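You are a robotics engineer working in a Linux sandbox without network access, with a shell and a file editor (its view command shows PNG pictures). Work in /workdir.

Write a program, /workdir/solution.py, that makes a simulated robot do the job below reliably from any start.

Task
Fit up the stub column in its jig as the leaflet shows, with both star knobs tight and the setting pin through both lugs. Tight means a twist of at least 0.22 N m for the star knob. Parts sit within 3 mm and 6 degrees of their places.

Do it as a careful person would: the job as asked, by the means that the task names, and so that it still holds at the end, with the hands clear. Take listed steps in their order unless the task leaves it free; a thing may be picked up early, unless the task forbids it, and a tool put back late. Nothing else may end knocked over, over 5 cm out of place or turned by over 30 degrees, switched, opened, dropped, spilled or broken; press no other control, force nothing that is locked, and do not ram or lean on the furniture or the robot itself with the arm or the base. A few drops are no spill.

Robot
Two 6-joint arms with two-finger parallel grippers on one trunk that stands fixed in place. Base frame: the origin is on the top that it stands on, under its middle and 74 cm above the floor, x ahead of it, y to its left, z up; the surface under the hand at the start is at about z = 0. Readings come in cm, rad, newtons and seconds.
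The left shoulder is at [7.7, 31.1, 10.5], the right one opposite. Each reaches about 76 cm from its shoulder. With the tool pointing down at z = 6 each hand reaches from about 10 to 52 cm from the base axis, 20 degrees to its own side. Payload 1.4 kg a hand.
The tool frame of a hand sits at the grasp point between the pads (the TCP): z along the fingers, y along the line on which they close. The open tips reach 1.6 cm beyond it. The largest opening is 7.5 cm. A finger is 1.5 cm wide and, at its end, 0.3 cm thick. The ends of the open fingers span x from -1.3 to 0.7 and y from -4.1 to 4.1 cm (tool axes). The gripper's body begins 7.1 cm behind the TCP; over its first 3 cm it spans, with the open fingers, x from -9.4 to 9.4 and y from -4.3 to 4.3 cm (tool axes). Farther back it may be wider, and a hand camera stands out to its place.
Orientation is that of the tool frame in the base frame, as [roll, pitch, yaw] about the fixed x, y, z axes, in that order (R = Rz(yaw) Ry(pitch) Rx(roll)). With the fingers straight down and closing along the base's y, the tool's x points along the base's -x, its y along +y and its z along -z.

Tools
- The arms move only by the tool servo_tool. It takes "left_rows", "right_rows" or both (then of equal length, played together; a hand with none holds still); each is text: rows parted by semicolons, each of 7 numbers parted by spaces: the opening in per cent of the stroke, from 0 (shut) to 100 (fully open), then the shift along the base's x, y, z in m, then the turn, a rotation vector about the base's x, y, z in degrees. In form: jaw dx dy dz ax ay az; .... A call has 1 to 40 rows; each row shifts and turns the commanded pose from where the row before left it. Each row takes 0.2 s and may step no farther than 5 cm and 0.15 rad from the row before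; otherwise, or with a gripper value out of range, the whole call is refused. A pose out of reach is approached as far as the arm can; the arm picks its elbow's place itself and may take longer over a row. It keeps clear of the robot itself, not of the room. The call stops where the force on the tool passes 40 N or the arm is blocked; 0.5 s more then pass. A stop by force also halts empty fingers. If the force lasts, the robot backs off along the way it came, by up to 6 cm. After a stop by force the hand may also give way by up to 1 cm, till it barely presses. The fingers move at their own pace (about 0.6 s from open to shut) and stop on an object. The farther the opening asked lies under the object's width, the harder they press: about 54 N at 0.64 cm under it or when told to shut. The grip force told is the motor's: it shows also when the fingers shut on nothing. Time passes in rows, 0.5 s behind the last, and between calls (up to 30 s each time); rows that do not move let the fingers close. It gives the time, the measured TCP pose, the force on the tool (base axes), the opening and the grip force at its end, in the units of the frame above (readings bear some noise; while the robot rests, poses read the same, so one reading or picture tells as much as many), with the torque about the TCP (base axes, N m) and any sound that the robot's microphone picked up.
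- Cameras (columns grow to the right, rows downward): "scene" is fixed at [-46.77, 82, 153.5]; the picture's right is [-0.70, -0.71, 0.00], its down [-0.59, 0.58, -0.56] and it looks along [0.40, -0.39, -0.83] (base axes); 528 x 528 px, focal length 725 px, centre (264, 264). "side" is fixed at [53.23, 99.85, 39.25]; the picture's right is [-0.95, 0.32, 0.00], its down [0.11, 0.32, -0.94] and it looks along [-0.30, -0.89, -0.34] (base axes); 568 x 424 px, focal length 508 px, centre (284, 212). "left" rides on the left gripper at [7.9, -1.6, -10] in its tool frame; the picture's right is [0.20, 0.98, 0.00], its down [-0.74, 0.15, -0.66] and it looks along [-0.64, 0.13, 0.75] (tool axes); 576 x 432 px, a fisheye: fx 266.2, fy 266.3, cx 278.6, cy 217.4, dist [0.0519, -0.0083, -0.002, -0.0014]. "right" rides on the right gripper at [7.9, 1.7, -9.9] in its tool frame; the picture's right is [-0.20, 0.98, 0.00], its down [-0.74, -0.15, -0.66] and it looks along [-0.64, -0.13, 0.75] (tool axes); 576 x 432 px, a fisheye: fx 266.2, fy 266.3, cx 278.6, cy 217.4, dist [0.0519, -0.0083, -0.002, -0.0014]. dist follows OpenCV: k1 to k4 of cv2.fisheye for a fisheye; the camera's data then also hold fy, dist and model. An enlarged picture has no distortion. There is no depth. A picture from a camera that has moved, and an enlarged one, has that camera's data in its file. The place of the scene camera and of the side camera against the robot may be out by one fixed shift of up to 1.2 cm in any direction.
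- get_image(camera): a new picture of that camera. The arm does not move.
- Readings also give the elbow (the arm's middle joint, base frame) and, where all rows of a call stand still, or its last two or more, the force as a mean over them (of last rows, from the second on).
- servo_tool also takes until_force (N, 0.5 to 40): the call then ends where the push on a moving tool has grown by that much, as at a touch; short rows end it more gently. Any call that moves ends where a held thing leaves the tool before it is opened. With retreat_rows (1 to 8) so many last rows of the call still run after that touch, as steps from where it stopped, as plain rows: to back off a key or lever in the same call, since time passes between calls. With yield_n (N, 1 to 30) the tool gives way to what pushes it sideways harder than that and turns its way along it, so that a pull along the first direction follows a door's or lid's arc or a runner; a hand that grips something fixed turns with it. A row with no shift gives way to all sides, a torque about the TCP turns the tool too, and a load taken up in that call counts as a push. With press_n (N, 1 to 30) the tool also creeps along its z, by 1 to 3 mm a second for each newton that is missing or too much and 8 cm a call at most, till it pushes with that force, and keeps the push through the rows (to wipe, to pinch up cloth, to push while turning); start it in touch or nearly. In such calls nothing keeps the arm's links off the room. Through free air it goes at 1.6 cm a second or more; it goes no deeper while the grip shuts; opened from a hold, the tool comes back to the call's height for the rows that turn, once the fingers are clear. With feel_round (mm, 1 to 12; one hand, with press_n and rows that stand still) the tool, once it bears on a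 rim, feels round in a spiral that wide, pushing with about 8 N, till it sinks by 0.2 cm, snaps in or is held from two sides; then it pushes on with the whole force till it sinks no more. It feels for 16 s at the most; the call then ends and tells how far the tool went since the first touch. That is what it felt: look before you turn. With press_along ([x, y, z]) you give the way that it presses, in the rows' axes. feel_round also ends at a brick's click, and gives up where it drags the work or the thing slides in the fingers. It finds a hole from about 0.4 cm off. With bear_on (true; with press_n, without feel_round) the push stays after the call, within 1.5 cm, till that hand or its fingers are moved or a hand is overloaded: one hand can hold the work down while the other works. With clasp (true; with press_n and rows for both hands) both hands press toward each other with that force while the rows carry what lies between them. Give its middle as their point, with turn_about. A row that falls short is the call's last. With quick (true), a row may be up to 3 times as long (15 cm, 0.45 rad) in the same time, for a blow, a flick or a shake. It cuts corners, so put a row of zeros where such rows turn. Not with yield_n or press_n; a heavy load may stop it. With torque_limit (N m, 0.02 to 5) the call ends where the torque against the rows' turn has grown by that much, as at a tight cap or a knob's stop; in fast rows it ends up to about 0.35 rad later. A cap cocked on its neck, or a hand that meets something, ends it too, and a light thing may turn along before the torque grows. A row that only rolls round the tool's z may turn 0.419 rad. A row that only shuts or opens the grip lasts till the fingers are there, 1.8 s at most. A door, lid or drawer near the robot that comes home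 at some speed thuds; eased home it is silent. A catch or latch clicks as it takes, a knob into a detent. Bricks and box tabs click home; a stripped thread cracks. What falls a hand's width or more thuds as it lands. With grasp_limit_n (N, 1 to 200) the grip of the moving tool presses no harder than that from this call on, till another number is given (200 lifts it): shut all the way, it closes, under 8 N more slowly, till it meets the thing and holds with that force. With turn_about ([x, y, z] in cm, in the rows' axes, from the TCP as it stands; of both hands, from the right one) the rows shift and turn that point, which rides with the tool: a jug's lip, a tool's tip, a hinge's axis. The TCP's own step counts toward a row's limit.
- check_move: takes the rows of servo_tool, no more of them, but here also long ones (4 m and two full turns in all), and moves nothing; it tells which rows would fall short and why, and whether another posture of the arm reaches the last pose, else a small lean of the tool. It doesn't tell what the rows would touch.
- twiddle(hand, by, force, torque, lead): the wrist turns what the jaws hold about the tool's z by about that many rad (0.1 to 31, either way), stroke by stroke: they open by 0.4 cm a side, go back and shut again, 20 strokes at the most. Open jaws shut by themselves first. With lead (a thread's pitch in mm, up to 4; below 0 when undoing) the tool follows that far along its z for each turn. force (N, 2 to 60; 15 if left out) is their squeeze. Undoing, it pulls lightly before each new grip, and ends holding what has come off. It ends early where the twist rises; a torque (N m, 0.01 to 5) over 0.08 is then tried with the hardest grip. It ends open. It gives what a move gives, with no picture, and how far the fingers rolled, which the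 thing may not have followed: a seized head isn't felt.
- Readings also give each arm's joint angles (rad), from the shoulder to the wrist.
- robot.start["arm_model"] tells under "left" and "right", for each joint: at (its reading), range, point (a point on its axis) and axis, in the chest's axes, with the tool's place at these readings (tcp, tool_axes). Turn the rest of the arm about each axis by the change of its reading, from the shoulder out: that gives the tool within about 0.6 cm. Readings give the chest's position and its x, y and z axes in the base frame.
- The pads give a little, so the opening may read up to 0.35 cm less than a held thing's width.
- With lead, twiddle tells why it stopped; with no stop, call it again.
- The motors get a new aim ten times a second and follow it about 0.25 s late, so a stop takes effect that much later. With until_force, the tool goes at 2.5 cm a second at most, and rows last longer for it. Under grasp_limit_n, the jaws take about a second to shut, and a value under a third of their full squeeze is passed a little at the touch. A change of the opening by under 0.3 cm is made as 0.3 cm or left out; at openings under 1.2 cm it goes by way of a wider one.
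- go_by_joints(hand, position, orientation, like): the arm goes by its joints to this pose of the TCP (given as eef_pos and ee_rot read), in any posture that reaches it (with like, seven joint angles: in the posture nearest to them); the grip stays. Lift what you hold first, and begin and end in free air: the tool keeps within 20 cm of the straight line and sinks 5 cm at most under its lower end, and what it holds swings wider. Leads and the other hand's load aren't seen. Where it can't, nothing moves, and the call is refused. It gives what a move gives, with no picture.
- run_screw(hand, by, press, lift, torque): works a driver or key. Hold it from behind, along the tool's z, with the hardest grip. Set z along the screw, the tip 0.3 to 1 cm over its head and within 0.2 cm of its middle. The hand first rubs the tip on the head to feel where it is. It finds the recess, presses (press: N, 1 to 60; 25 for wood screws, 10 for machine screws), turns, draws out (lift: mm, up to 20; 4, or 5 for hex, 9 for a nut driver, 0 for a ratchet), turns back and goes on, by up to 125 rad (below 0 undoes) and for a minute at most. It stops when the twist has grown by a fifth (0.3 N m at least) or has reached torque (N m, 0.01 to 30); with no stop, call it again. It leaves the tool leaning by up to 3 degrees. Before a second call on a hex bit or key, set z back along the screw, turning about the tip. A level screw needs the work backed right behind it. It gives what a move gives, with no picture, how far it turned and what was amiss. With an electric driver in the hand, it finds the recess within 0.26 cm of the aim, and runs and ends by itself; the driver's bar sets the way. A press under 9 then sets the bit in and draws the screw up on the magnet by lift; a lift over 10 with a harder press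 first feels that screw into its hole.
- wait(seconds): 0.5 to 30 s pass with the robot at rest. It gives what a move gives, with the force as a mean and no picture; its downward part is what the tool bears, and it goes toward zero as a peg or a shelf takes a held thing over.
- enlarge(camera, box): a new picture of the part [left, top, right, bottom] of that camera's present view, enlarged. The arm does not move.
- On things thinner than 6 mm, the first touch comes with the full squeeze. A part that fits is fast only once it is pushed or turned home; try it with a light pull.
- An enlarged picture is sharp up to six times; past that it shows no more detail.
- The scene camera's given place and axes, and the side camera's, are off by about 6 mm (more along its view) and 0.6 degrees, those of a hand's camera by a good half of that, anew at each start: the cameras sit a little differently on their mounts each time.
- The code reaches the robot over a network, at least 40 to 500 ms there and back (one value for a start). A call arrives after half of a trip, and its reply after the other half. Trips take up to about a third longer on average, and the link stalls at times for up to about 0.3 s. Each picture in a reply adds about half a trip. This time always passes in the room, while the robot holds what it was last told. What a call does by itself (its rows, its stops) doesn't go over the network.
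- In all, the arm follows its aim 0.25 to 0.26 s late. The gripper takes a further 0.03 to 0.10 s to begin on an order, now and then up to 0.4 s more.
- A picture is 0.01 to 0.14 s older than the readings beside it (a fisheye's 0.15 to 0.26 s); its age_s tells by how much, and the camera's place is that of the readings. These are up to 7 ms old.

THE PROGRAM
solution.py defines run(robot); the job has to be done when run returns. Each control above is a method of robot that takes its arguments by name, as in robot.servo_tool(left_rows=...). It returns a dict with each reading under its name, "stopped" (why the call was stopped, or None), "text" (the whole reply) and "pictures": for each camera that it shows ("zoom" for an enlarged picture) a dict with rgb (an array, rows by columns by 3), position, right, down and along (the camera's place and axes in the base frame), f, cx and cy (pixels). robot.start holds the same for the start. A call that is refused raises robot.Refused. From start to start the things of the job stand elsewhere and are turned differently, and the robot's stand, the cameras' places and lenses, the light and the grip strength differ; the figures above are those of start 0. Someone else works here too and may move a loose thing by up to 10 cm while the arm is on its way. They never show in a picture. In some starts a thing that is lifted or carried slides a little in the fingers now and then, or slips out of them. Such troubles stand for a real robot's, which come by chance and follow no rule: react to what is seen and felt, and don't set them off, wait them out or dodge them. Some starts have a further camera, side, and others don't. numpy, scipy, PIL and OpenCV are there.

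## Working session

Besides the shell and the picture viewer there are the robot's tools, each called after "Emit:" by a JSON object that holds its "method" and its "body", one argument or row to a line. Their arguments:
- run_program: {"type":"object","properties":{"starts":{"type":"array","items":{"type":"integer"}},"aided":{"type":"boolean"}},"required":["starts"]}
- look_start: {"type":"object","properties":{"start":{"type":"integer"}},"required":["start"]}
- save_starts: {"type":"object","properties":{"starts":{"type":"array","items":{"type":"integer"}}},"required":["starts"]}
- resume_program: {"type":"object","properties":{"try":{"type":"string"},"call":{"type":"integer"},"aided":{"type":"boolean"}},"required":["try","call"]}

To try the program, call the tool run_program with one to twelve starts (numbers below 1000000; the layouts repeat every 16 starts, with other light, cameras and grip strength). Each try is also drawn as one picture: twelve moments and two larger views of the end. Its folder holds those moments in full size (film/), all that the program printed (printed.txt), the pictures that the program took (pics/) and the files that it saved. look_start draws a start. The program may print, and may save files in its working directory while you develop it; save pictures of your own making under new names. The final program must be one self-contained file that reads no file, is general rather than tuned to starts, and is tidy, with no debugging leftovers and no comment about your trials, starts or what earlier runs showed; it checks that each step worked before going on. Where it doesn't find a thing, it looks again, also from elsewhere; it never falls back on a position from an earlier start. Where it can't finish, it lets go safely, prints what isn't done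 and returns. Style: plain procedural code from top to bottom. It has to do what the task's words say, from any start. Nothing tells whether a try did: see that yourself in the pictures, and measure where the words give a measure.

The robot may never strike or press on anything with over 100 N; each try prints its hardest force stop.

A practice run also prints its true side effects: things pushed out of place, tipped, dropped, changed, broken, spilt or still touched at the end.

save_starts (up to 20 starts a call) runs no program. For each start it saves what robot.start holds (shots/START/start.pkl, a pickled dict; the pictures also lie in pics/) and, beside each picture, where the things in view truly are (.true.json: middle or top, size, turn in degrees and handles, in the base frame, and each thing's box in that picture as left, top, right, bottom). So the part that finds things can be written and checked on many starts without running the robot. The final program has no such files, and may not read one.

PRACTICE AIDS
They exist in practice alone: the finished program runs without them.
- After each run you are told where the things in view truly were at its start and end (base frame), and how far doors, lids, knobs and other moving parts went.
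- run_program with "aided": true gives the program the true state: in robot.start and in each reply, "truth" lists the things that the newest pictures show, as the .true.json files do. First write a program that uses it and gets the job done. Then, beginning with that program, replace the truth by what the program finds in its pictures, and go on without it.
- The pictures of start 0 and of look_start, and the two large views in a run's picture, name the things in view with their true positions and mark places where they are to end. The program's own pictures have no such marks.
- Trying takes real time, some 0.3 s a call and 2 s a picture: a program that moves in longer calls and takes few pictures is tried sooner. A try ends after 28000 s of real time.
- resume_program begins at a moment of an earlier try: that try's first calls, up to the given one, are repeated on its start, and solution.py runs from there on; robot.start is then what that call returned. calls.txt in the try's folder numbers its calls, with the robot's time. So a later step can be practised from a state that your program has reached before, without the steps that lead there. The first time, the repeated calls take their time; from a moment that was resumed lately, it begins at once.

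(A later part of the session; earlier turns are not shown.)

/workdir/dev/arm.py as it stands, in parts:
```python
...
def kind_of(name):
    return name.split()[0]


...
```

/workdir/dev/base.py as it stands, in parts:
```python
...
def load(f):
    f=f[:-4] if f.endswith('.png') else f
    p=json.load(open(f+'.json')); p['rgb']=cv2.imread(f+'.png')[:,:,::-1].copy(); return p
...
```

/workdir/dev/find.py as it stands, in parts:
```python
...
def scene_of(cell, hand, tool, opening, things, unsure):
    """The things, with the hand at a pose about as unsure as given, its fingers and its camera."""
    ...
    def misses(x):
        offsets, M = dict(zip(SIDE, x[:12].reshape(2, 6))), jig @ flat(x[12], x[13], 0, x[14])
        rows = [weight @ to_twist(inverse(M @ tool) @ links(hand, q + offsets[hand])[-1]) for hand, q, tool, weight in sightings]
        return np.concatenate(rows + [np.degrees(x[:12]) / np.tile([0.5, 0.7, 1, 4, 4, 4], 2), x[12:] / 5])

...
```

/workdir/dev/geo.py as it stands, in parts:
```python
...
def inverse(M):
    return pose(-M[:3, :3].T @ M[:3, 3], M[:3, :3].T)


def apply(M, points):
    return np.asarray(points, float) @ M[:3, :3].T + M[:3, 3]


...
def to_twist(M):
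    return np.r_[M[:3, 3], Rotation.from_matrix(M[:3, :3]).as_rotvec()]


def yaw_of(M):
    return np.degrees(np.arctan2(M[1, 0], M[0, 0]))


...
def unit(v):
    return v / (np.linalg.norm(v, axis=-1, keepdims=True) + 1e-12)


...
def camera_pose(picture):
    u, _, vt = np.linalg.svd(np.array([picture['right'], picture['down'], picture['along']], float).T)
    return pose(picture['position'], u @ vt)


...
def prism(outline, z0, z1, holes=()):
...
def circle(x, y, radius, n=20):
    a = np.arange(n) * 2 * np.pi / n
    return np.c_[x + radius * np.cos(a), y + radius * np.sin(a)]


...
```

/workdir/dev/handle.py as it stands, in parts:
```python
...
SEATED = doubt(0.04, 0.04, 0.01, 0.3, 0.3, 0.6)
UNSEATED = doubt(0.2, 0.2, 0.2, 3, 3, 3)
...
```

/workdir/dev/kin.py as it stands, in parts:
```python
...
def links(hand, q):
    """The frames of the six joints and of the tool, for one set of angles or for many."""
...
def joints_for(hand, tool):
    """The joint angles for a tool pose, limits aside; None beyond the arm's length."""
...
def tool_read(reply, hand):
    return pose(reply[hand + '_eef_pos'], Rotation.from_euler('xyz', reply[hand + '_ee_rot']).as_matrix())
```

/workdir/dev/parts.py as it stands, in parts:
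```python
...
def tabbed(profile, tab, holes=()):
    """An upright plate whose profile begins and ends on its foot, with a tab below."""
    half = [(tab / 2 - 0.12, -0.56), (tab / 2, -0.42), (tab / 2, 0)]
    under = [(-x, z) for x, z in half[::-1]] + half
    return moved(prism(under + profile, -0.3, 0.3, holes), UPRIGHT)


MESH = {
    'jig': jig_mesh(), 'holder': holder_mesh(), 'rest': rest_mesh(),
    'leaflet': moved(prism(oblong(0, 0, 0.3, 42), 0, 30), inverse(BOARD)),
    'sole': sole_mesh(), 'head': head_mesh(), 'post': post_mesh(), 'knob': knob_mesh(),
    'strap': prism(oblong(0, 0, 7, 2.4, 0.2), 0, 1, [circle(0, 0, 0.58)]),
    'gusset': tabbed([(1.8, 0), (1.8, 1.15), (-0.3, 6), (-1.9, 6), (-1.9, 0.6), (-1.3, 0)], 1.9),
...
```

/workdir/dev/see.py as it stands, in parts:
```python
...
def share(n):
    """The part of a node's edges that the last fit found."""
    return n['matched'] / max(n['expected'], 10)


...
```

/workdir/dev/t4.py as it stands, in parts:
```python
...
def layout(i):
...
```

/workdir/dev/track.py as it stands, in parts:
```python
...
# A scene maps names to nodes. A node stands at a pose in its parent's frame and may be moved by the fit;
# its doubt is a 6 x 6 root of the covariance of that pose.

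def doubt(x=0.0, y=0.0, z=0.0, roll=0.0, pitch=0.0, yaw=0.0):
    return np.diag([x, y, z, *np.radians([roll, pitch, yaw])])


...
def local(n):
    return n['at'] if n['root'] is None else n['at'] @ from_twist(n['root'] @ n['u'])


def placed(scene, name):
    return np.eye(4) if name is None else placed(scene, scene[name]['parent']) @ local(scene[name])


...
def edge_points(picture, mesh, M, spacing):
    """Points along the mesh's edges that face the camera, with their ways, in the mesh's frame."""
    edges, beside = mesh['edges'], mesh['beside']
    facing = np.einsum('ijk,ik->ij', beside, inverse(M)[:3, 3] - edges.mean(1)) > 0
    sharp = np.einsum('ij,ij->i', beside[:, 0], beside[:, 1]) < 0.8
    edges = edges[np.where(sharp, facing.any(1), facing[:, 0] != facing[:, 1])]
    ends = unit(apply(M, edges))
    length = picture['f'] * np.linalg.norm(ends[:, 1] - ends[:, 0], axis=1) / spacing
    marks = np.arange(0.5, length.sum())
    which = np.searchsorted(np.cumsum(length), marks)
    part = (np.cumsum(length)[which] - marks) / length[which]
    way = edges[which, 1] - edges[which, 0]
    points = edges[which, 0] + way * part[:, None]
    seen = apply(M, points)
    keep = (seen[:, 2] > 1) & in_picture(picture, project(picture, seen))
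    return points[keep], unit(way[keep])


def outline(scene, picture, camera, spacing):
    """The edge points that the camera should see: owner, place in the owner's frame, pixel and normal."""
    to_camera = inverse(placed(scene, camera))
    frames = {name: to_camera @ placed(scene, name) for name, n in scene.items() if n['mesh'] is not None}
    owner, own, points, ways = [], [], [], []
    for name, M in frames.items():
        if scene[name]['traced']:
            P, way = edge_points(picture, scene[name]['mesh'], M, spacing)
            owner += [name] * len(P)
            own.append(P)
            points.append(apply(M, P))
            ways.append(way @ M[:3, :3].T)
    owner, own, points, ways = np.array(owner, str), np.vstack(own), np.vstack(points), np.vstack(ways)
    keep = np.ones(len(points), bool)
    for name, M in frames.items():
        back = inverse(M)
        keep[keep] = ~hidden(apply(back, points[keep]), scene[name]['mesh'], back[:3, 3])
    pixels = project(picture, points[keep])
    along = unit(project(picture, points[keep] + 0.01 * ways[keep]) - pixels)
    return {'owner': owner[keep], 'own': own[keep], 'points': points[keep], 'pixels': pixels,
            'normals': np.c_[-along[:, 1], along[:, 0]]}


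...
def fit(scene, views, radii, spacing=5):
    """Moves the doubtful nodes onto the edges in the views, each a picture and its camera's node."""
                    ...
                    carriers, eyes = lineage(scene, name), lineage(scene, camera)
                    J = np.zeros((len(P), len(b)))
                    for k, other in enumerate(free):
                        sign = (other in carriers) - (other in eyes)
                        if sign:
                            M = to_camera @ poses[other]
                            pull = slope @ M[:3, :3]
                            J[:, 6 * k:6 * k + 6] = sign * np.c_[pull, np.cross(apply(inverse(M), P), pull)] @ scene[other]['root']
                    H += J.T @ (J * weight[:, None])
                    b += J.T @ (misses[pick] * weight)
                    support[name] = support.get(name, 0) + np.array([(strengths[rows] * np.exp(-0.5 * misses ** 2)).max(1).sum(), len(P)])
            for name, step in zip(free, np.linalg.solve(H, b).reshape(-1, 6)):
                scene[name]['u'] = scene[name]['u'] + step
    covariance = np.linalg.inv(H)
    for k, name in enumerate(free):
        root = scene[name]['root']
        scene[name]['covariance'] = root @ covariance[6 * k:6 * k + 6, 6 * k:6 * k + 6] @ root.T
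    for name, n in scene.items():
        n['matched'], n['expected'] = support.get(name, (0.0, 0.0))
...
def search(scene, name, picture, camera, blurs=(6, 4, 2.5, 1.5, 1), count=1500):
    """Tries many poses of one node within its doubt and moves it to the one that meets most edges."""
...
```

View /tmp/a.png

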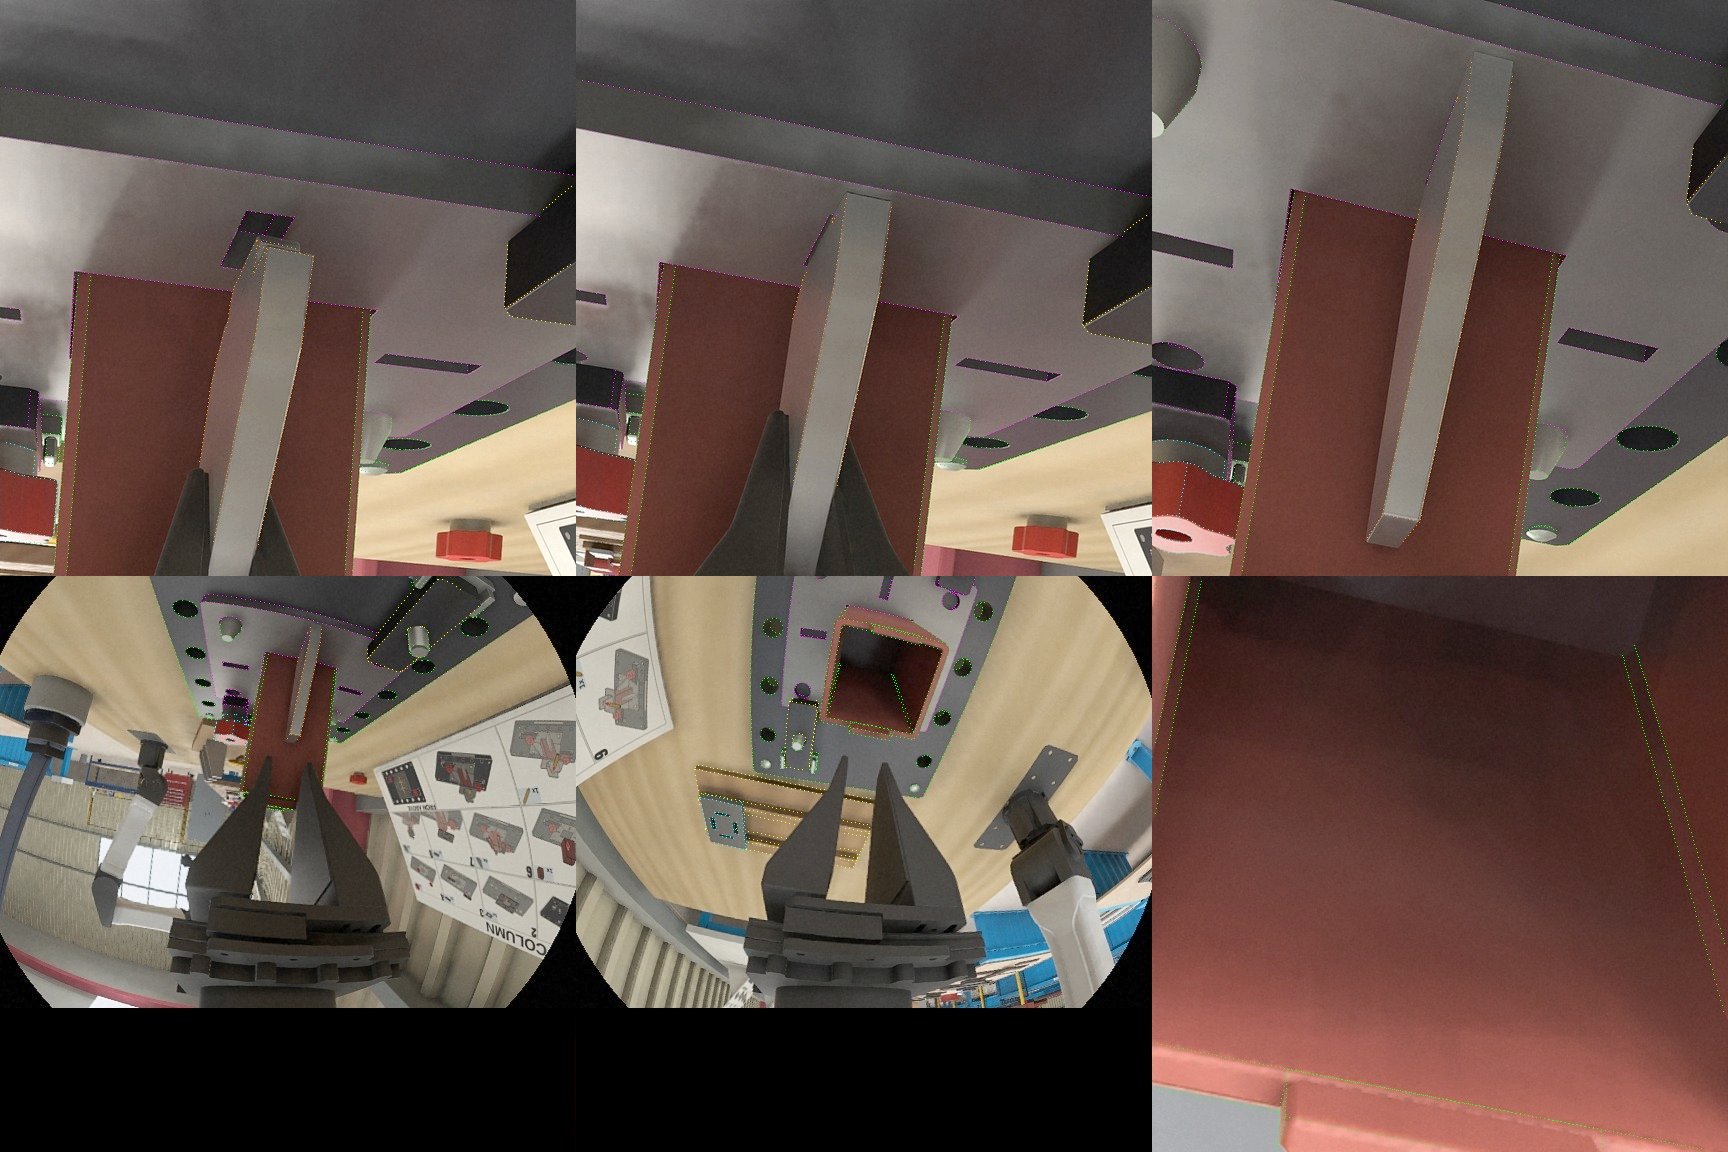

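```bash
cd /workdir/dev; (time python t4.py 0 1 2 3 4 5 6 7) > /tmp/t4a.txt 2>&1 & cd /workdir/dev; python t4.py 8 9 10 11 12 13 14 15 > /tmp/t4b.txt 2>&1; wait; cat /tmp/t4a.txt /tmp/t4b.txt
```

```text
0 so:l0(2) st:l24(4) st:l24(3) kn:r0(4)>l0(2) kn:r24(6)>r0(3) po:l15(1) gu:l0(4) gu:r38(3) gu:l45(2) gu:l45(2) he:l12(3) lu:r45(3) lu:r45(3) pi:l45(4) 4s
1 so:l0(2) st:r0(2) st:l0(2) kn:r0(4)>l0(2) kn:r0(3) po:l45(2) gu:FAIL gu:r45(4)>l45(2) gu:FAIL gu:FAIL he:l24(3) lu:r30(2) lu:r30(2) pi:r45(3) 3s
2 so:l0(2) st:l0(2) st:l42(12)>l0(2) kn:l0(3) kn:r36(6)>l0(2) po:l15(2) gu:l45(6)>l0(3) gu:l45(3) gu:r45(3) gu:l45(2) he:l12(3) lu:r58(4) lu:FAIL pi:l45(3) 5s
3 so:l0(2) st:l0(2) st:l12(2) kn:l0(2) kn:l24(5)>l0(2) po:l45(2) gu:l0(7)>l45(4) gu:l0(3) gu:l0(4) gu:r45(2) he:l12(4) lu:r58(4) lu:r58(4) pi:r45(4) 3s
4 so:l0(2) st:l0(2) st:l0(3) kn:l0(2) kn:r0(2) po:l15(1) gu:r45(5)>l0(4) gu:r45(5)>l45(3) gu:r45(2) gu:r45(2) he:l12(3) lu:r30(2) lu:r30(2) pi:r45(4) 3s
5 so:l0(2) st:l0(2) st:l24(3) kn:l0(5) kn:r0(4) po:l15(1) gu:r45(5)>l0(4) gu:l45(2) gu:l45(2) gu:r45(2) he:l12(3) lu:r45(2) lu:r45(3) pi:r45(4) 3s
6 so:l0(2) st:r12(2) st:l0(2) kn:l12(5)>l0(2) kn:r0(2) po:l15(1) gu:FAIL gu:FAIL gu:FAIL gu:FAIL he:l12(3) lu:r30(2) lu:FAIL pi:r45(4) 3s
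7 so:l0(2) st:l0(2) st:FAIL kn:l0(2) kn:l0(3) po:l30(2) gu:FAIL gu:FAIL gu:FAIL gu:FAIL he:l12(3) lu:r30(2) lu:r30(2) pi:r45(4) 2s

real	0m25.527s
user	0m25.044s
sys	0m0.104s
8 so:l0(2) st:l0(2) st:l12(2) kn:l0(4) kn:r12(6)>r0(3) po:l15(1) gu:l45(6)>l0(4) gu:l45(2) gu:l45(2) gu:r45(2) he:l12(3) lu:r45(3) lu:r45(3) pi:l45(4) 4s
9 so:l0(2) st:l0(2) st:l0(2) kn:l0(2) kn:r0(4) po:l30(1) gu:l45(6)>l0(4) gu:l45(2) gu:l45(2) gu:r45(2) he:l12(3) lu:r45(3) lu:r45(3) pi:l45(4) 4s
10 so:l0(2) st:l12(2) st:l0(3) kn:r0(4)>l0(2) kn:r0(4) po:l15(2) gu:FAIL gu:r45(4)>l45(2) gu:r45(2) gu:r45(2) he:l24(3) lu:r45(2) lu:r30(2) pi:r45(4) 3s
11 so:l0(2) st:l0(2) st:l0(2) kn:l0(2) kn:r12(4)>l0(2) po:l45(5) gu:l0(9)>l38(6) gu:l0(3) gu:r45(5)>l0(3) gu:r45(2) he:l0(4) lu:FAIL lu:r58(4) pi:r45(4) 3s
12 so:l0(2) st:l24(3) st:r24(3) kn:l0(2) kn:r0(2) po:l30(2) gu:FAIL gu:FAIL gu:FAIL gu:FAIL he:l24(3) lu:r30(2) lu:r30(2) pi:r45(3) 3s
13 so:l0(3) st:l12(3) st:FAIL kn:FAIL kn:l24(5)>l0(2) po:FAIL gu:FAIL gu:l45(7)>l0(4) gu:l45(2) gu:FAIL he:l36(4) lu:r45(3) lu:r45(3) pi:l45(3) 3s
14 so:l0(2) st:l0(2) st:l0(2) kn:l0(3) kn:r24(5)>l0(2) po:l30(2) gu:r45(5)>l0(4) gu:l45(3) gu:r45(2) gu:r45(2) he:l12(3) lu:r45(2) lu:r45(2) pi:r45(4) 3s
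15 so:l0(2) st:l0(2) st:l12(2) kn:l0(2) kn:r0(3) po:l45(2) gu:l45(6)>l0(4) gu:l45(2) gu:r45(2) gu:l45(2) he:l12(3) lu:r45(3) lu:r45(3) pi:l45(3) 3s
```

```bash
cd /workdir/dev; cat > /tmp/lay.py <<'E'
import sys; sys.path.insert(0,'/workdir/dev')
from t4 import *
ims=[]
for i in range(16):
    cell=layout(i); T=cell['things']; im=np.full((330,450,3),255,np.uint8); S=3.3
    P=lambda p:(int(225-S*(p[1]-12)),int(310-S*p[0]))
    for s in (1,-1):
        cv2.circle(im,P((6,30*s)),int(5*S),(0,0,0),-1); cv2.circle(im,P((6,30*s)),int(44*S),(200,200,200),1)
    for n in T:
        if n in SIDE: continue
        M=placed(T,n)
        for a,b in apply(M,T[n]['mesh']['edges']):
            cv2.line(im,P(a),P(b),{'post':(0,0,255),'knob':(0,0,255),'gusset':(255,0,0),'lug':(0,160,0),'pin':(0,180,255)}.get(kind_of(n),(90,90,90)),1)
    cv2.putText(im,str(i),(5,25),0,.9,(0,0,0),2); im[0]=im[:,0]=0; ims.append(im)
    print(i,' '.join(f"{n}:{placed(T,n)[0,3]:.0f},{placed(T,n)[1,3]:.0f},{yaw_of(placed(T,n)):.0f}" for n in ('holder','rest','post','strap 1','strap 2','knob 1','knob 2')))
cv2.imwrite('/tmp/a.png',np.vstack([np.hstack(ims[k:k+4]) for k in range(0,16,4)]))
E
python /tmp/lay.py
```

```text
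0 holder:26,-11,0 rest:34,46,-82 post:11,50,179 strap 1:15,42,122 strap 2:55,45,66 knob 1:29,-26,-121 knob 2:55,-16,-68
1 holder:30,-29,10 rest:35,24,-89 post:59,42,-131 strap 1:16,9,-14 strap 2:18,36,-118 knob 1:52,-37,91 knob 2:50,-27,109
2 holder:29,-5,-33 rest:38,51,-95 post:18,61,-122 strap 1:45,77,-50 strap 2:8,50,149 knob 1:49,17,-28 knob 2:59,-4,134
3 holder:22,-6,21 rest:40,53,-90 post:47,73,-36 strap 1:49,36,29 strap 2:21,64,6 knob 1:38,7,161 knob 2:50,5,136
4 holder:35,-25,8 rest:30,30,-85 post:29,44,-44 strap 1:50,47,-68 strap 2:12,48,-131 knob 1:41,4,-150 knob 2:21,-23,69
5 holder:34,-17,-1 rest:23,42,-85 post:45,21,-70 strap 1:47,37,76 strap 2:55,46,70 knob 1:20,-15,-88 knob 2:46,-11,132
6 holder:23,-25,22 rest:39,30,-88 post:44,48,-53 strap 1:13,15,-102 strap 2:36,56,86 knob 1:46,-15,-12 knob 2:47,4,120
7 holder:25,-25,15 rest:38,33,-70 post:51,50,-132 strap 1:21,50,-145 strap 2:14,35,-77 knob 1:44,8,17 knob 2:15,-5,-131
8 holder:27,-14,-15 rest:38,40,-93 post:14,48,-38 strap 1:23,62,-65 strap 2:44,56,30 knob 1:47,5,-92 knob 2:55,-23,-156
9 holder:27,-15,-16 rest:39,42,-82 post:40,64,-56 strap 1:30,60,87 strap 2:11,50,-157 knob 1:18,3,118 knob 2:51,-19,-126
10 holder:35,-23,30 rest:29,34,-113 post:48,30,12 strap 1:28,54,-100 strap 2:42,59,-51 knob 1:10,4,174 knob 2:17,-26,119
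11 holder:22,-6,36 rest:36,50,-88 post:58,59,50 strap 1:9,58,9 strap 2:12,50,79 knob 1:48,20,-158 knob 2:40,-9,56
12 holder:29,-31,0 rest:37,21,-85 post:38,44,-4 strap 1:16,19,129 strap 2:23,46,76 knob 1:15,-3,-141 knob 2:42,-52,39
13 holder:26,-6,-36 rest:55,42,-129 post:82,40,68 strap 1:69,52,57 strap 2:47,58,51 knob 1:34,-26,91 knob 2:50,1,117
14 holder:34,-17,13 rest:29,42,-100 post:55,54,-72 strap 1:8,52,-23 strap 2:33,60,2 knob 1:49,11,-117 knob 2:57,-13,175
15 holder:38,-16,-30 rest:32,40,-90 post:57,53,-98 strap 1:11,48,-112 strap 2:33,65,-115 knob 1:45,12,75 knob 2:19,-15,102
```

View /tmp/a.png

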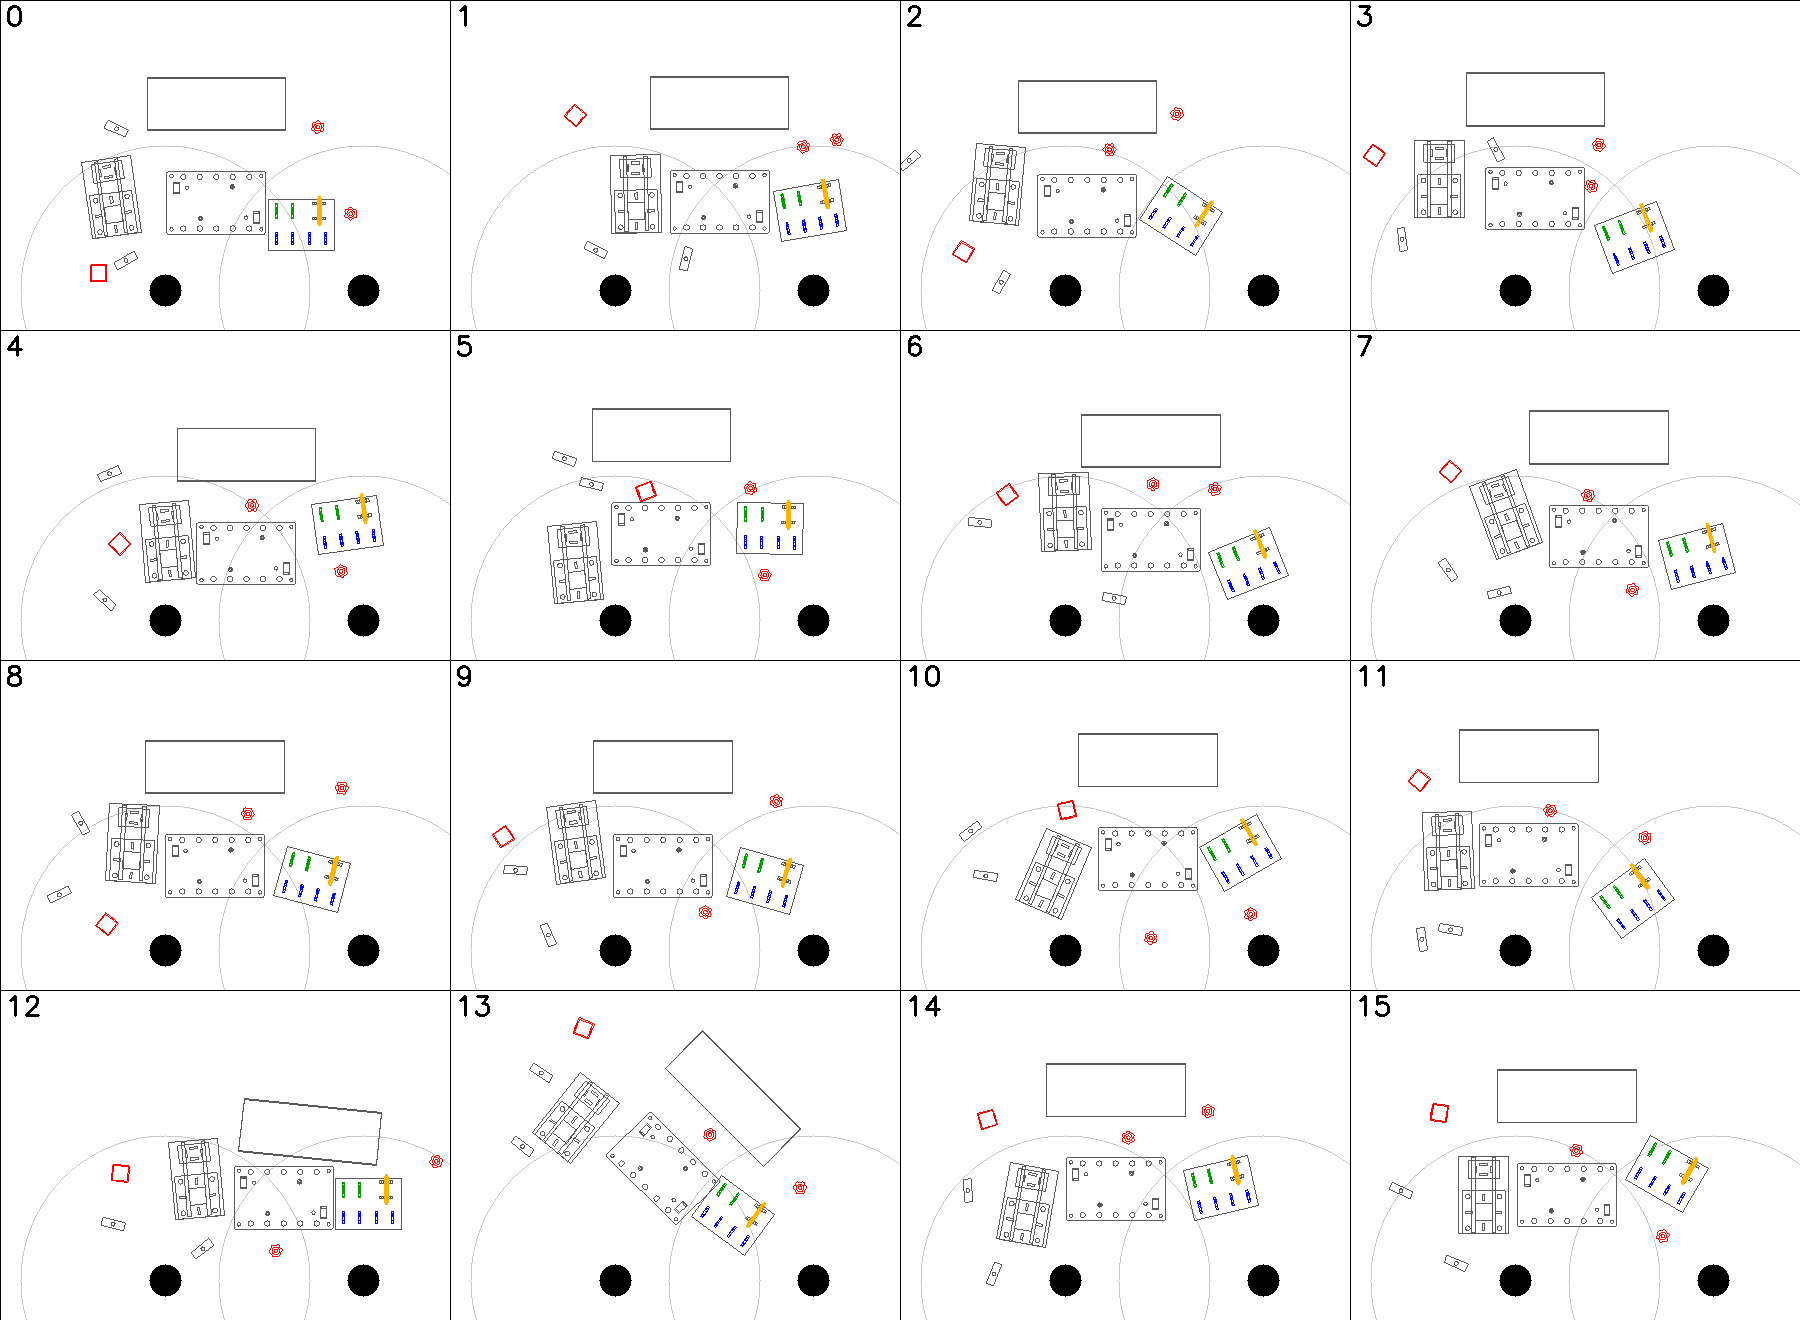

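```bash
cd /workdir; python - <<'E'
import json
d=json.load(open('shots/8/pics/000_scene.true.json'))
for t in d['things']: print({k:v for k,v in t.items() if k!='box'})
E
ls runs/023_start8/pics | head -50; tail -5 runs/023_start8/calls.txt | cut -c1-200; cat dev/meas.py | head -90
```

```text
{'name': 'sole plate', 'centre': [33.1, 40.3, 2.3], 'size': [13.0, 13.0, 0.6], 'yaw': -93.0, 'tilt': 0, 'foot_top_z': [2.0, 2.6]}
{'name': 'slotted head plate', 'centre': [46.1, 39.6, 2.3], 'size': [9.4, 5.6, 0.6], 'yaw': -93.0, 'tilt': 0, 'foot_top_z': [2.0, 2.6]}
{'name': 'square post', 'centre': [13.9, 47.8, 5.3], 'size': [5.0, 5.0, 10.6], 'yaw': -38.0, 'tilt': 0, 'foot_top_z': [0.0, 10.6]}
{'name': 'stiffener gusset', 'centre': [25.3, -6.2, 4.7], 'size': [3.7, 0.6, 6.6], 'yaw': 165.0, 'tilt': 0, 'foot_top_z': [1.4, 8.0]}
{'name': 'stiffener gusset', 'centre': [24.0, -11.0, 4.7], 'size': [3.7, 0.6, 6.6], 'yaw': 165.0, 'tilt': 0, 'foot_top_z': [1.4, 8.0]}
{'name': 'stiffener gusset', 'centre': [22.7, -15.8, 4.7], 'size': [3.7, 0.6, 6.6], 'yaw': 165.0, 'tilt': 0, 'foot_top_z': [1.4, 8.0]}
{'name': 'stiffener gusset', 'centre': [21.4, -20.7, 4.7], 'size': [3.7, 0.6, 6.6], 'yaw': 165.0, 'tilt': 0, 'foot_top_z': [1.4, 8.0]}
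{'name': 'fork lug', 'centre': [33.4, -8.3, 3.9], 'size': [4.4, 0.6, 5.0], 'yaw': 165.0, 'tilt': 0, 'foot_top_z': [1.4, 6.4]}
{'name': 'fork lug', 'centre': [32.1, -13.2, 3.9], 'size': [4.4, 0.6, 5.0], 'yaw': 165.0, 'tilt': 0, 'foot_top_z': [1.4, 6.4]}
{'name': 'setting pin', 'centre': [30.1, -20.9, 3.4], 'size': [1.2, 1.2, 9.0], 'yaw': -105.0, 'tilt': 90, 'foot_top_z': [2.8, 4.0]}
{'name': 'clamp strap', 'centre': [22.8, 62.2, 0.5], 'size': [7.0, 2.4, 1.0], 'yaw': -65.0, 'tilt': 0, 'foot_top_z': [0.0, 1.0]}
{'name': 'clamp strap', 'centre': [44.5, 55.7, 0.5], 'size': [7.0, 2.4, 1.0], 'yaw': 30.0, 'tilt': 0, 'foot_top_z': [0.0, 1.0]}
{'name': 'star knob', 'centre': [47.3, 5.1, 1.2], 'size': [3.9, 3.4, 2.4], 'yaw': -92.0, 'tilt': 0, 'foot_top_z': [0.0, 2.4]}
{'name': 'star knob', 'centre': [55.1, -23.4, 1.2], 'size': [3.9, 3.4, 2.4], 'yaw': -156.0, 'tilt': 0, 'foot_top_z': [0.0, 2.4]}
{'name': 'plate rest', 'centre': [38.4, 40.0, 1.0], 'size': [15.0, 23.5, 2.0], 'yaw': -93.0, 'tilt': 0, 'foot_top_z': [0.0, 2.0]}
{'name': 'gusset holder', 'centre': [27.4, -14.5, 1.6], 'size': [20.0, 15.5, 3.2], 'yaw': -105.0, 'tilt': 0, 'foot_top_z': [0.0, 3.2]}
453_right.json
453_right.png
456_left.json
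456_left.png
457_zoom.json
457_zoom.png
459_left.json
459_left.png
460_zoom.json
460_zoom.png
464_left.json
464_left.png
465_zoom.json
465_zoom.png
467_left.json
467_left.png
468_zoom.json
468_zoom.png
472_left.json
472_left.png
473_zoom.json
473_zoom.png
477_left.json
477_left.png
485_left.json
485_left.png
486_zoom.json
486_zoom.png
493_left.json
493_left.png
494_zoom.json
494_zoom.png
496_left.json
496_left.png
497_zoom.json
497_zoom.png
500_left.json
500_left.png
501_zoom.json
501_zoom.png
505_left.json
505_left.png
506_zoom.json
506_zoom.png
509_left.json
509_left.png
510_zoom.json
510_zoom.png
441 841.4 s enlarge
442 850.4 s servo_tool
443 852.1 s servo_tool
444 852.3 s get_image
445 852.9 s enlarge
# offline measuring: parametric multi-view edge fit
from geo import *
from base import load
from scipy.optimize import least_squares
def samples(mesh,eye,step):
    e=mesh['edges']; mid=e.mean(1)
    fr=np.einsum('ijk,ik->ij',mesh['beside'],unit(eye-mid))>0
    sharp=np.einsum('ij,ij->i',mesh['beside'][:,0],mesh['beside'][:,1])<0.85
    ok=np.flatnonzero(np.where(sharp,fr.any(1),fr[:,0]!=fr[:,1]))
    L=np.linalg.norm(e[ok,1]-e[ok,0],axis=1); n=np.maximum(1,(L/step).astype(int))
    idx=np.repeat(ok,n); t=(np.arange(n.sum())-np.repeat(np.cumsum(n)-n,n)+.5)/np.repeat(n,n)
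    P=e[idx,0]+(e[idx,1]-e[idx,0])*t[:,None]
    v=~hidden(P,mesh,eye)
    return idx[v],t[v]
def pts(mesh,idx,t):
    e=mesh['edges']; return e[idx,0]+(e[idx,1]-e[idx,0])*t[:,None], unit(e[idx,1]-e[idx,0])
def match(p,uv,nr,R,blur=0.8):
    im=cv2.GaussianBlur(p['rgb'].astype(np.float32),(0,0),blur)
    o=np.arange(-R-2,R+3); tg=np.c_[-nr[:,1],nr[:,0]]
    prof=0
    for s in(-1.5,0,1.5):
        q=(uv[:,None]+nr[:,None]*o[None,:,None]+tg[:,None]*s-0.5).astype(np.float32)
        prof=prof+cv2.remap(im,q[...,0],q[...,1],cv2.INTER_LINEAR,borderMode=cv2.BORDER_REPLICATE)/3
    g=np.linalg.norm(prof[:,2:]-prof[:,:-2],axis=2)/2
    pk=(g[:,1:-1]>=g[:,2:])&(g[:,1:-1]>g[:,:-2])
    sc=np.where(pk,np.minimum(g[:,1:-1],12)*np.exp(-0.5*(o[2:-2]/(0.6*R))**2),0)
    k=sc.argmax(1); i=np.arange(len(k)); a,b,c=g[i,k],g[i,k+1],g[i,k+2]
    return o[2:-2][k]+0.5*(a-c)/np.minimum(a-2*b+c,-1e-6), (sc[i,k]>0)&(b>2.5)
def fitall(build,par,free,views,radii=(12,8,5,3,3),step=0.25,group=None):
    """views: list of [pic, cam<-object pose]; group: same camera index"""
    par=dict(par); group=group or list(range(len(views))); G=sorted(set(group))
    for R in radii:
        mesh=build(par); obs=[]
        for p,M in views:
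            idx,t=samples(mesh,inverse(M)[:3,3],step); P,D=pts(mesh,idx,t)
            uv=project(p,apply(M,P)); tg=unit(project(p,apply(M,P+D*.01))-uv); nr=np.c_[-tg[:,1],tg[:,0]]
            H,W=p['rgb'].shape[:2]; ok=(uv>3).all(1)&(uv<(W-3,H-3)).all(1)
            idx,t,uv,nr=idx[ok],t[ok],uv[ok],nr[ok]
            d,ok=match(p,uv,nr,R,max(.8,R/8)); obs.append((idx[ok],t[ok],(uv+nr*d[:,None])[ok],nr[ok]))
        fr=free if R<=8 else []
        dm=[build(dict(par,**{k:par[k]+1e-3}))['edges'] for k in fr]; dm=[(x-mesh['edges'])/1e-3 for x in dm]
        def res(x):
            m=dict(edges=mesh['edges']+sum(a*b for a,b in zip(x[:len(fr)],dm))); out=[]
            for (p,M),(idx,t,uv,nr),g in zip(views,obs,group):
                k=len(fr)+6*G.index(g); P,_=pts(m,idx,t)
                out.append(((project(p,apply(M@from_twist(x[k:k+6]),P))-uv)*nr).sum(1))
            return np.concatenate(out+[x[:len(fr)]*3,x[len(fr):]*.3])
        s=least_squares(res,np.zeros(len(fr)+6*len(G)),loss='cauchy',f_scale=R/6,max_nfev=15)
        for k,v in zip(fr,s.x): par[k]+=v
        for v,g in zip(views,group):
            k=len(fr)+6*G.index(g); v[1]=v[1]@from_twist(s.x[k:k+6])
    print('median px',np.median(abs(s.fun)).round(2),{k:round(float(par[k]),3) for k in free})
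    return par
def draw(p,mesh,M,col=(0,255,0),im=None,step=0.12):
    im=p['rgb'][:,:,::-1].copy() if im is None else im
    idx,t=samples(mesh,inverse(M)[:3,3],step); uv=project(p,apply(M,pts(mesh,idx,t)[0]))
    for u,v in uv:
        if 0<=u<im.shape[1] and 0<=v<im.shape[0]: im[int(v),int(u)]=col
    return im
def sheet(ims,out,cols=3):
    h=max(i.shape[0] for i in ims); w=max(i.shape[1] for i in ims)
    M=np.zeros((-(-len(ims)//cols)*h,cols*w,3),np.uint8)
    for k,i in enumerate(ims): r,c=divmod(k,cols); M[r*h:r*h+i.shape[0],c*w:c*w+i.shape[1]]=i
    cv2.imwrite(out,M)
def pnp(p,P,uv,M0):
    s=least_squares(lambda x:(project(p,apply(M0@from_twist(x),P))-uv).ravel(),np.zeros(6)); 
    return M0@from_twist(s.x),np.abs(s.fun).max()
def coarse(p,mesh,M,R=60,step=2,rots=(-4,-2,0,2,4),scales=(0.94,0.97,1,1.03,1.06)):
    idx,t=samples(mesh,inverse(M)[:3,3],0.4); P,D=pts(mesh,idx,t)
    g=cv2.GaussianBlur(p['rgb'].astype(np.float32),(0,0),1.5); gx=cv2.Sobel(g,-1,1,0)/8; gy=cv2.Sobel(g,-1,0,1)/8
    maps=[]
    for k in range(8):
        a=k*np.pi/8; n=np.linalg.norm(gx*np.cos(a)+gy*np.sin(a),axis=2); tt=np.linalg.norm(-gx*np.sin(a)+gy*np.cos(a),axis=2)
        maps.append(cv2.GaussianBlur(np.clip((n-1.5*tt)/6,0,1),(0,0),2.5))
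    maps=np.array(maps); H,W=maps.shape[1:]; best=(-1,)
    o=np.arange(-R,R+1,step*2); 
    for r in rots:
      for s in scales:
        M1=M@turn('z',r); M1[:3,3]*=s
        uv=project(p,apply(M1,P)); tg=project(p,apply(M1,P+D*.01))-uv; b=np.round((np.arctan2(tg[:,1],tg[:,0])+np.pi/2)/(np.pi/8)).astype(int)%8
        u=np.clip(uv[:,0,None].astype(int)+o,0,W-1); v=np.clip(uv[:,1,None].astype(int)+o,0,H-1)
        maps[:,0]=maps[:,-1]=maps[:,:,0]=maps[:,:,-1]=0
        sc=maps[b[:,None,None],v[:,:,None],u[:,None,:]].sum(0); j,i=np.unravel_index(sc.argmax(),sc.shape)
        if sc.max()>best[0]: best=(sc.max(),uv+(o[i],o[j]),M1)
    uv=best[1]; ok=(uv>0).all(1)&(uv<(W,H)).all(1)
    M1=best[2]; x=least_squares(lambda x:(project(p,apply(pose(x)@M1,P[ok]))-uv[ok]).ravel(),np.zeros(3)).x
    return pose(x)@M1
```

```bash
cd /workdir; ls runs/023_start8/pics | tail -8; python - <<'E'
import cv2,numpy as np,glob
fs=sorted(glob.glob('runs/023_start8/pics/*zoom.png'))
a=cv2.imread(fs[-2]); b=cv2.imread('runs/023_start8/snaps/011.jpg')[:,576:]
a3=cv2.imread(fs[-4]); b3=cv2.imread('runs/023_start8/snaps/009.jpg')[:,576:]
def c(im,x,y,w=130,h=130): return cv2.resize(im[y:y+h,x:x+w],None,fx=3.5,fy=3.5,interpolation=cv2.INTER_CUBIC)
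cv2.imwrite('/tmp/a.png',np.vstack([np.hstack([c(a,260,30),c(a,180,440),c(a3,200,200)]),np.hstack([c(b,260,30),c(b,180,440),c(b3,200,200)])]))
E
```

```text
505_left.json
505_left.png
506_zoom.json
506_zoom.png
509_left.json
509_left.png
510_zoom.json
510_zoom.png
```

View /tmp/a.png

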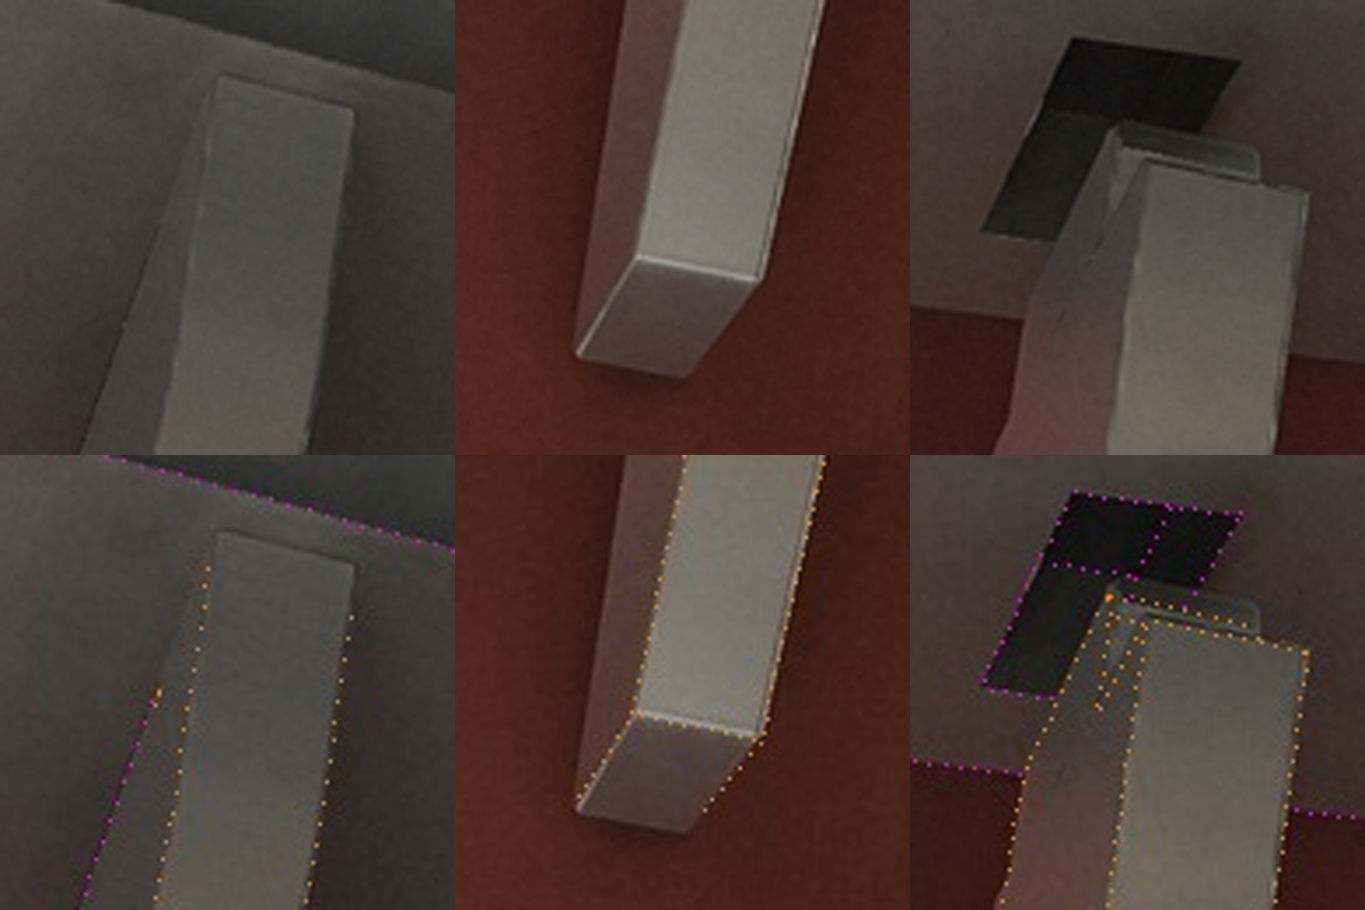

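```bash
cd /workdir
python - <<'E'
import re
p='/workdir/dev/track.py'; s=open(p).read()
s=s.replace('''    """Points along the mesh's edges that face the camera, with their ways, in the mesh's frame."""''','''    """Points along the mesh's edges that face the camera, with their ways, in the mesh's frame, and their edges' numbers."""''')
s=s.replace("    return points[keep], unit(way[keep])\n","    return points[keep], unit(way[keep]), which[keep]\n")
s=s.replace("    owner, own, points, ways = [], [], [], []\n","    owner, edge, own, points, ways = [], [], [], [], []\n")
s=s.replace("            P, way = edge_points(picture, scene[name]['mesh'], M, spacing)\n            owner += [name] * len(P)\n","            P, way, which = edge_points(picture, scene[name]['mesh'], M, spacing)\n            owner += [name] * len(P)\n            edge += list(which)\n")
s=s.replace("    return {'owner': owner[keep], 'own': own[keep],","    return {'owner': owner[keep], 'edge': np.array(edge)[keep], 'own': own[keep],")
s=s.replace('''                    H += J.T @ (J * weight[:, None])
                    b += J.T @ (misses[pick] * weight)
''','''                    # The points of one edge share an error, as edges are a little rounded.
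                    terms = np.c_[J, misses[pick]]
                    starts = np.flatnonzero(np.diff(seen['edge'][rows], prepend=-1))
                    sums = np.add.reduceat(terms * weight[:, None], starts)
                    shared = np.add.reduceat(weight, starts) + (ROUNDING * np.linalg.norm(slope[starts], axis=1)) ** -2
                    products = terms.T @ (terms * weight[:, None]) - sums.T @ (sums / shared[:, None])
                    H += products[:-1, :-1]
                    b += products[:-1, -1]
''')
s=s.replace("def doubt(x=0.0","ROUNDING = 0.012\n\n\ndef doubt(x=0.0",1)
open(p,'w').write(s)
p='/workdir/dev/parts.py'; s=open(p).read()
s=s.replace("half = [(tab / 2 - 0.12, -0.56), (tab / 2, -0.42), (tab / 2, 0)]","half = [(tab / 2 - 0.05, -0.56), (tab / 2, -0.42), (tab / 2, 0)]")
s=s.replace("prism(under + profile, -0.3, 0.3, holes)","prism(under + profile, -0.29, 0.29, holes)")
open(p,'w').write(s)
E
cat > /tmp/t.py <<'E'
import sys; sys.path.insert(0,'/workdir/dev')
from handle import *
import json,glob,track
def load(f):
    d=json.load(open(f.replace('.png','.json'))); d['rgb']=cv2.imread(f)[:,:,::-1].copy(); return d
cell=pickle.load(open('/workdir/runs/023_start8/cell_carriedgusset1.pkl','rb'))
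T=cell['things']
for n,t in T.items():
    if t['mesh'] is not None: t['mesh']=MESH[kind_of(n)]
plan,name=cell['plan']
at=plan['place']['at']@plan['to']
w,z=load('/workdir/runs/023_start8/pics/505_left.png'),load('/workdir/runs/023_start8/pics/506_zoom.png')
print(w.keys())
q=joints_for('left',camera_pose(w)@inverse(inverse(tool_read(pickle.load(open('/workdir/shots/8/start.pkl','rb')),'left'))@camera_pose(cell['left']['lens'])))
tool=links('left',q+cell['left']['offsets'])[-1]
for R in (1e-4,0.012,0.02):
    track.ROUNDING=R
    near={n:dict(T[n],root=None) for n in ('jig','sole','post','strap 1','strap 2')}; near[name]=dict(T[name],parent='sole',at=at,root=None)
    sc=scene_of(cell,'left',tool,1.8,near,doubt(.8,.8,.6,1.5,1.5,1.5))
    search(sc,'left',w,'camera'); fit(sc,[(w,'camera')],(6,4,3)); fit(sc,[(w,'camera'),(z,'camera')],(5,3,2),6)
    for n in ('sole','post'): sc[n]['root']=SEATED
    sc[name]['root']=UNSEATED
    fit(sc,[(w,'camera'),(z,'camera')],(5,3,2,2),6)
    print(R,share(sc['sole']),share(sc[name]),to_twist(inverse(at)@local(sc[name]))*(1,1,1,57.3,57.3,57.3),np.sqrt(np.diag(sc[name]['covariance']))*(1,1,1,57.3,57.3,57.3))
E
cd /tmp; python /tmp/t.py
```

```text
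dict_keys(['position', 'right', 'down', 'along', 'f', 'cx', 'cy', 'fy', 'dist', 'model', 'age_s', 'rgb'])
0.0001 0.833307104475628 0.8544662868227988 [ 0.04  0.04 -0.01  0.13  0.14  0.17] [0.02 0.01 0.01 0.08 0.36 0.08]
0.012 0.8292580288327147 0.831964117616366 [-0.03  0.02 -0.03  0.08  0.11  0.26] [0.05 0.01 0.02 0.12 0.59 0.18]
0.02 0.8322530604356015 0.815523415398612 [ 0.03  0.03 -0.01  0.04  0.19  0.33] [0.05 0.01 0.03 0.14 0.8  0.22]
```

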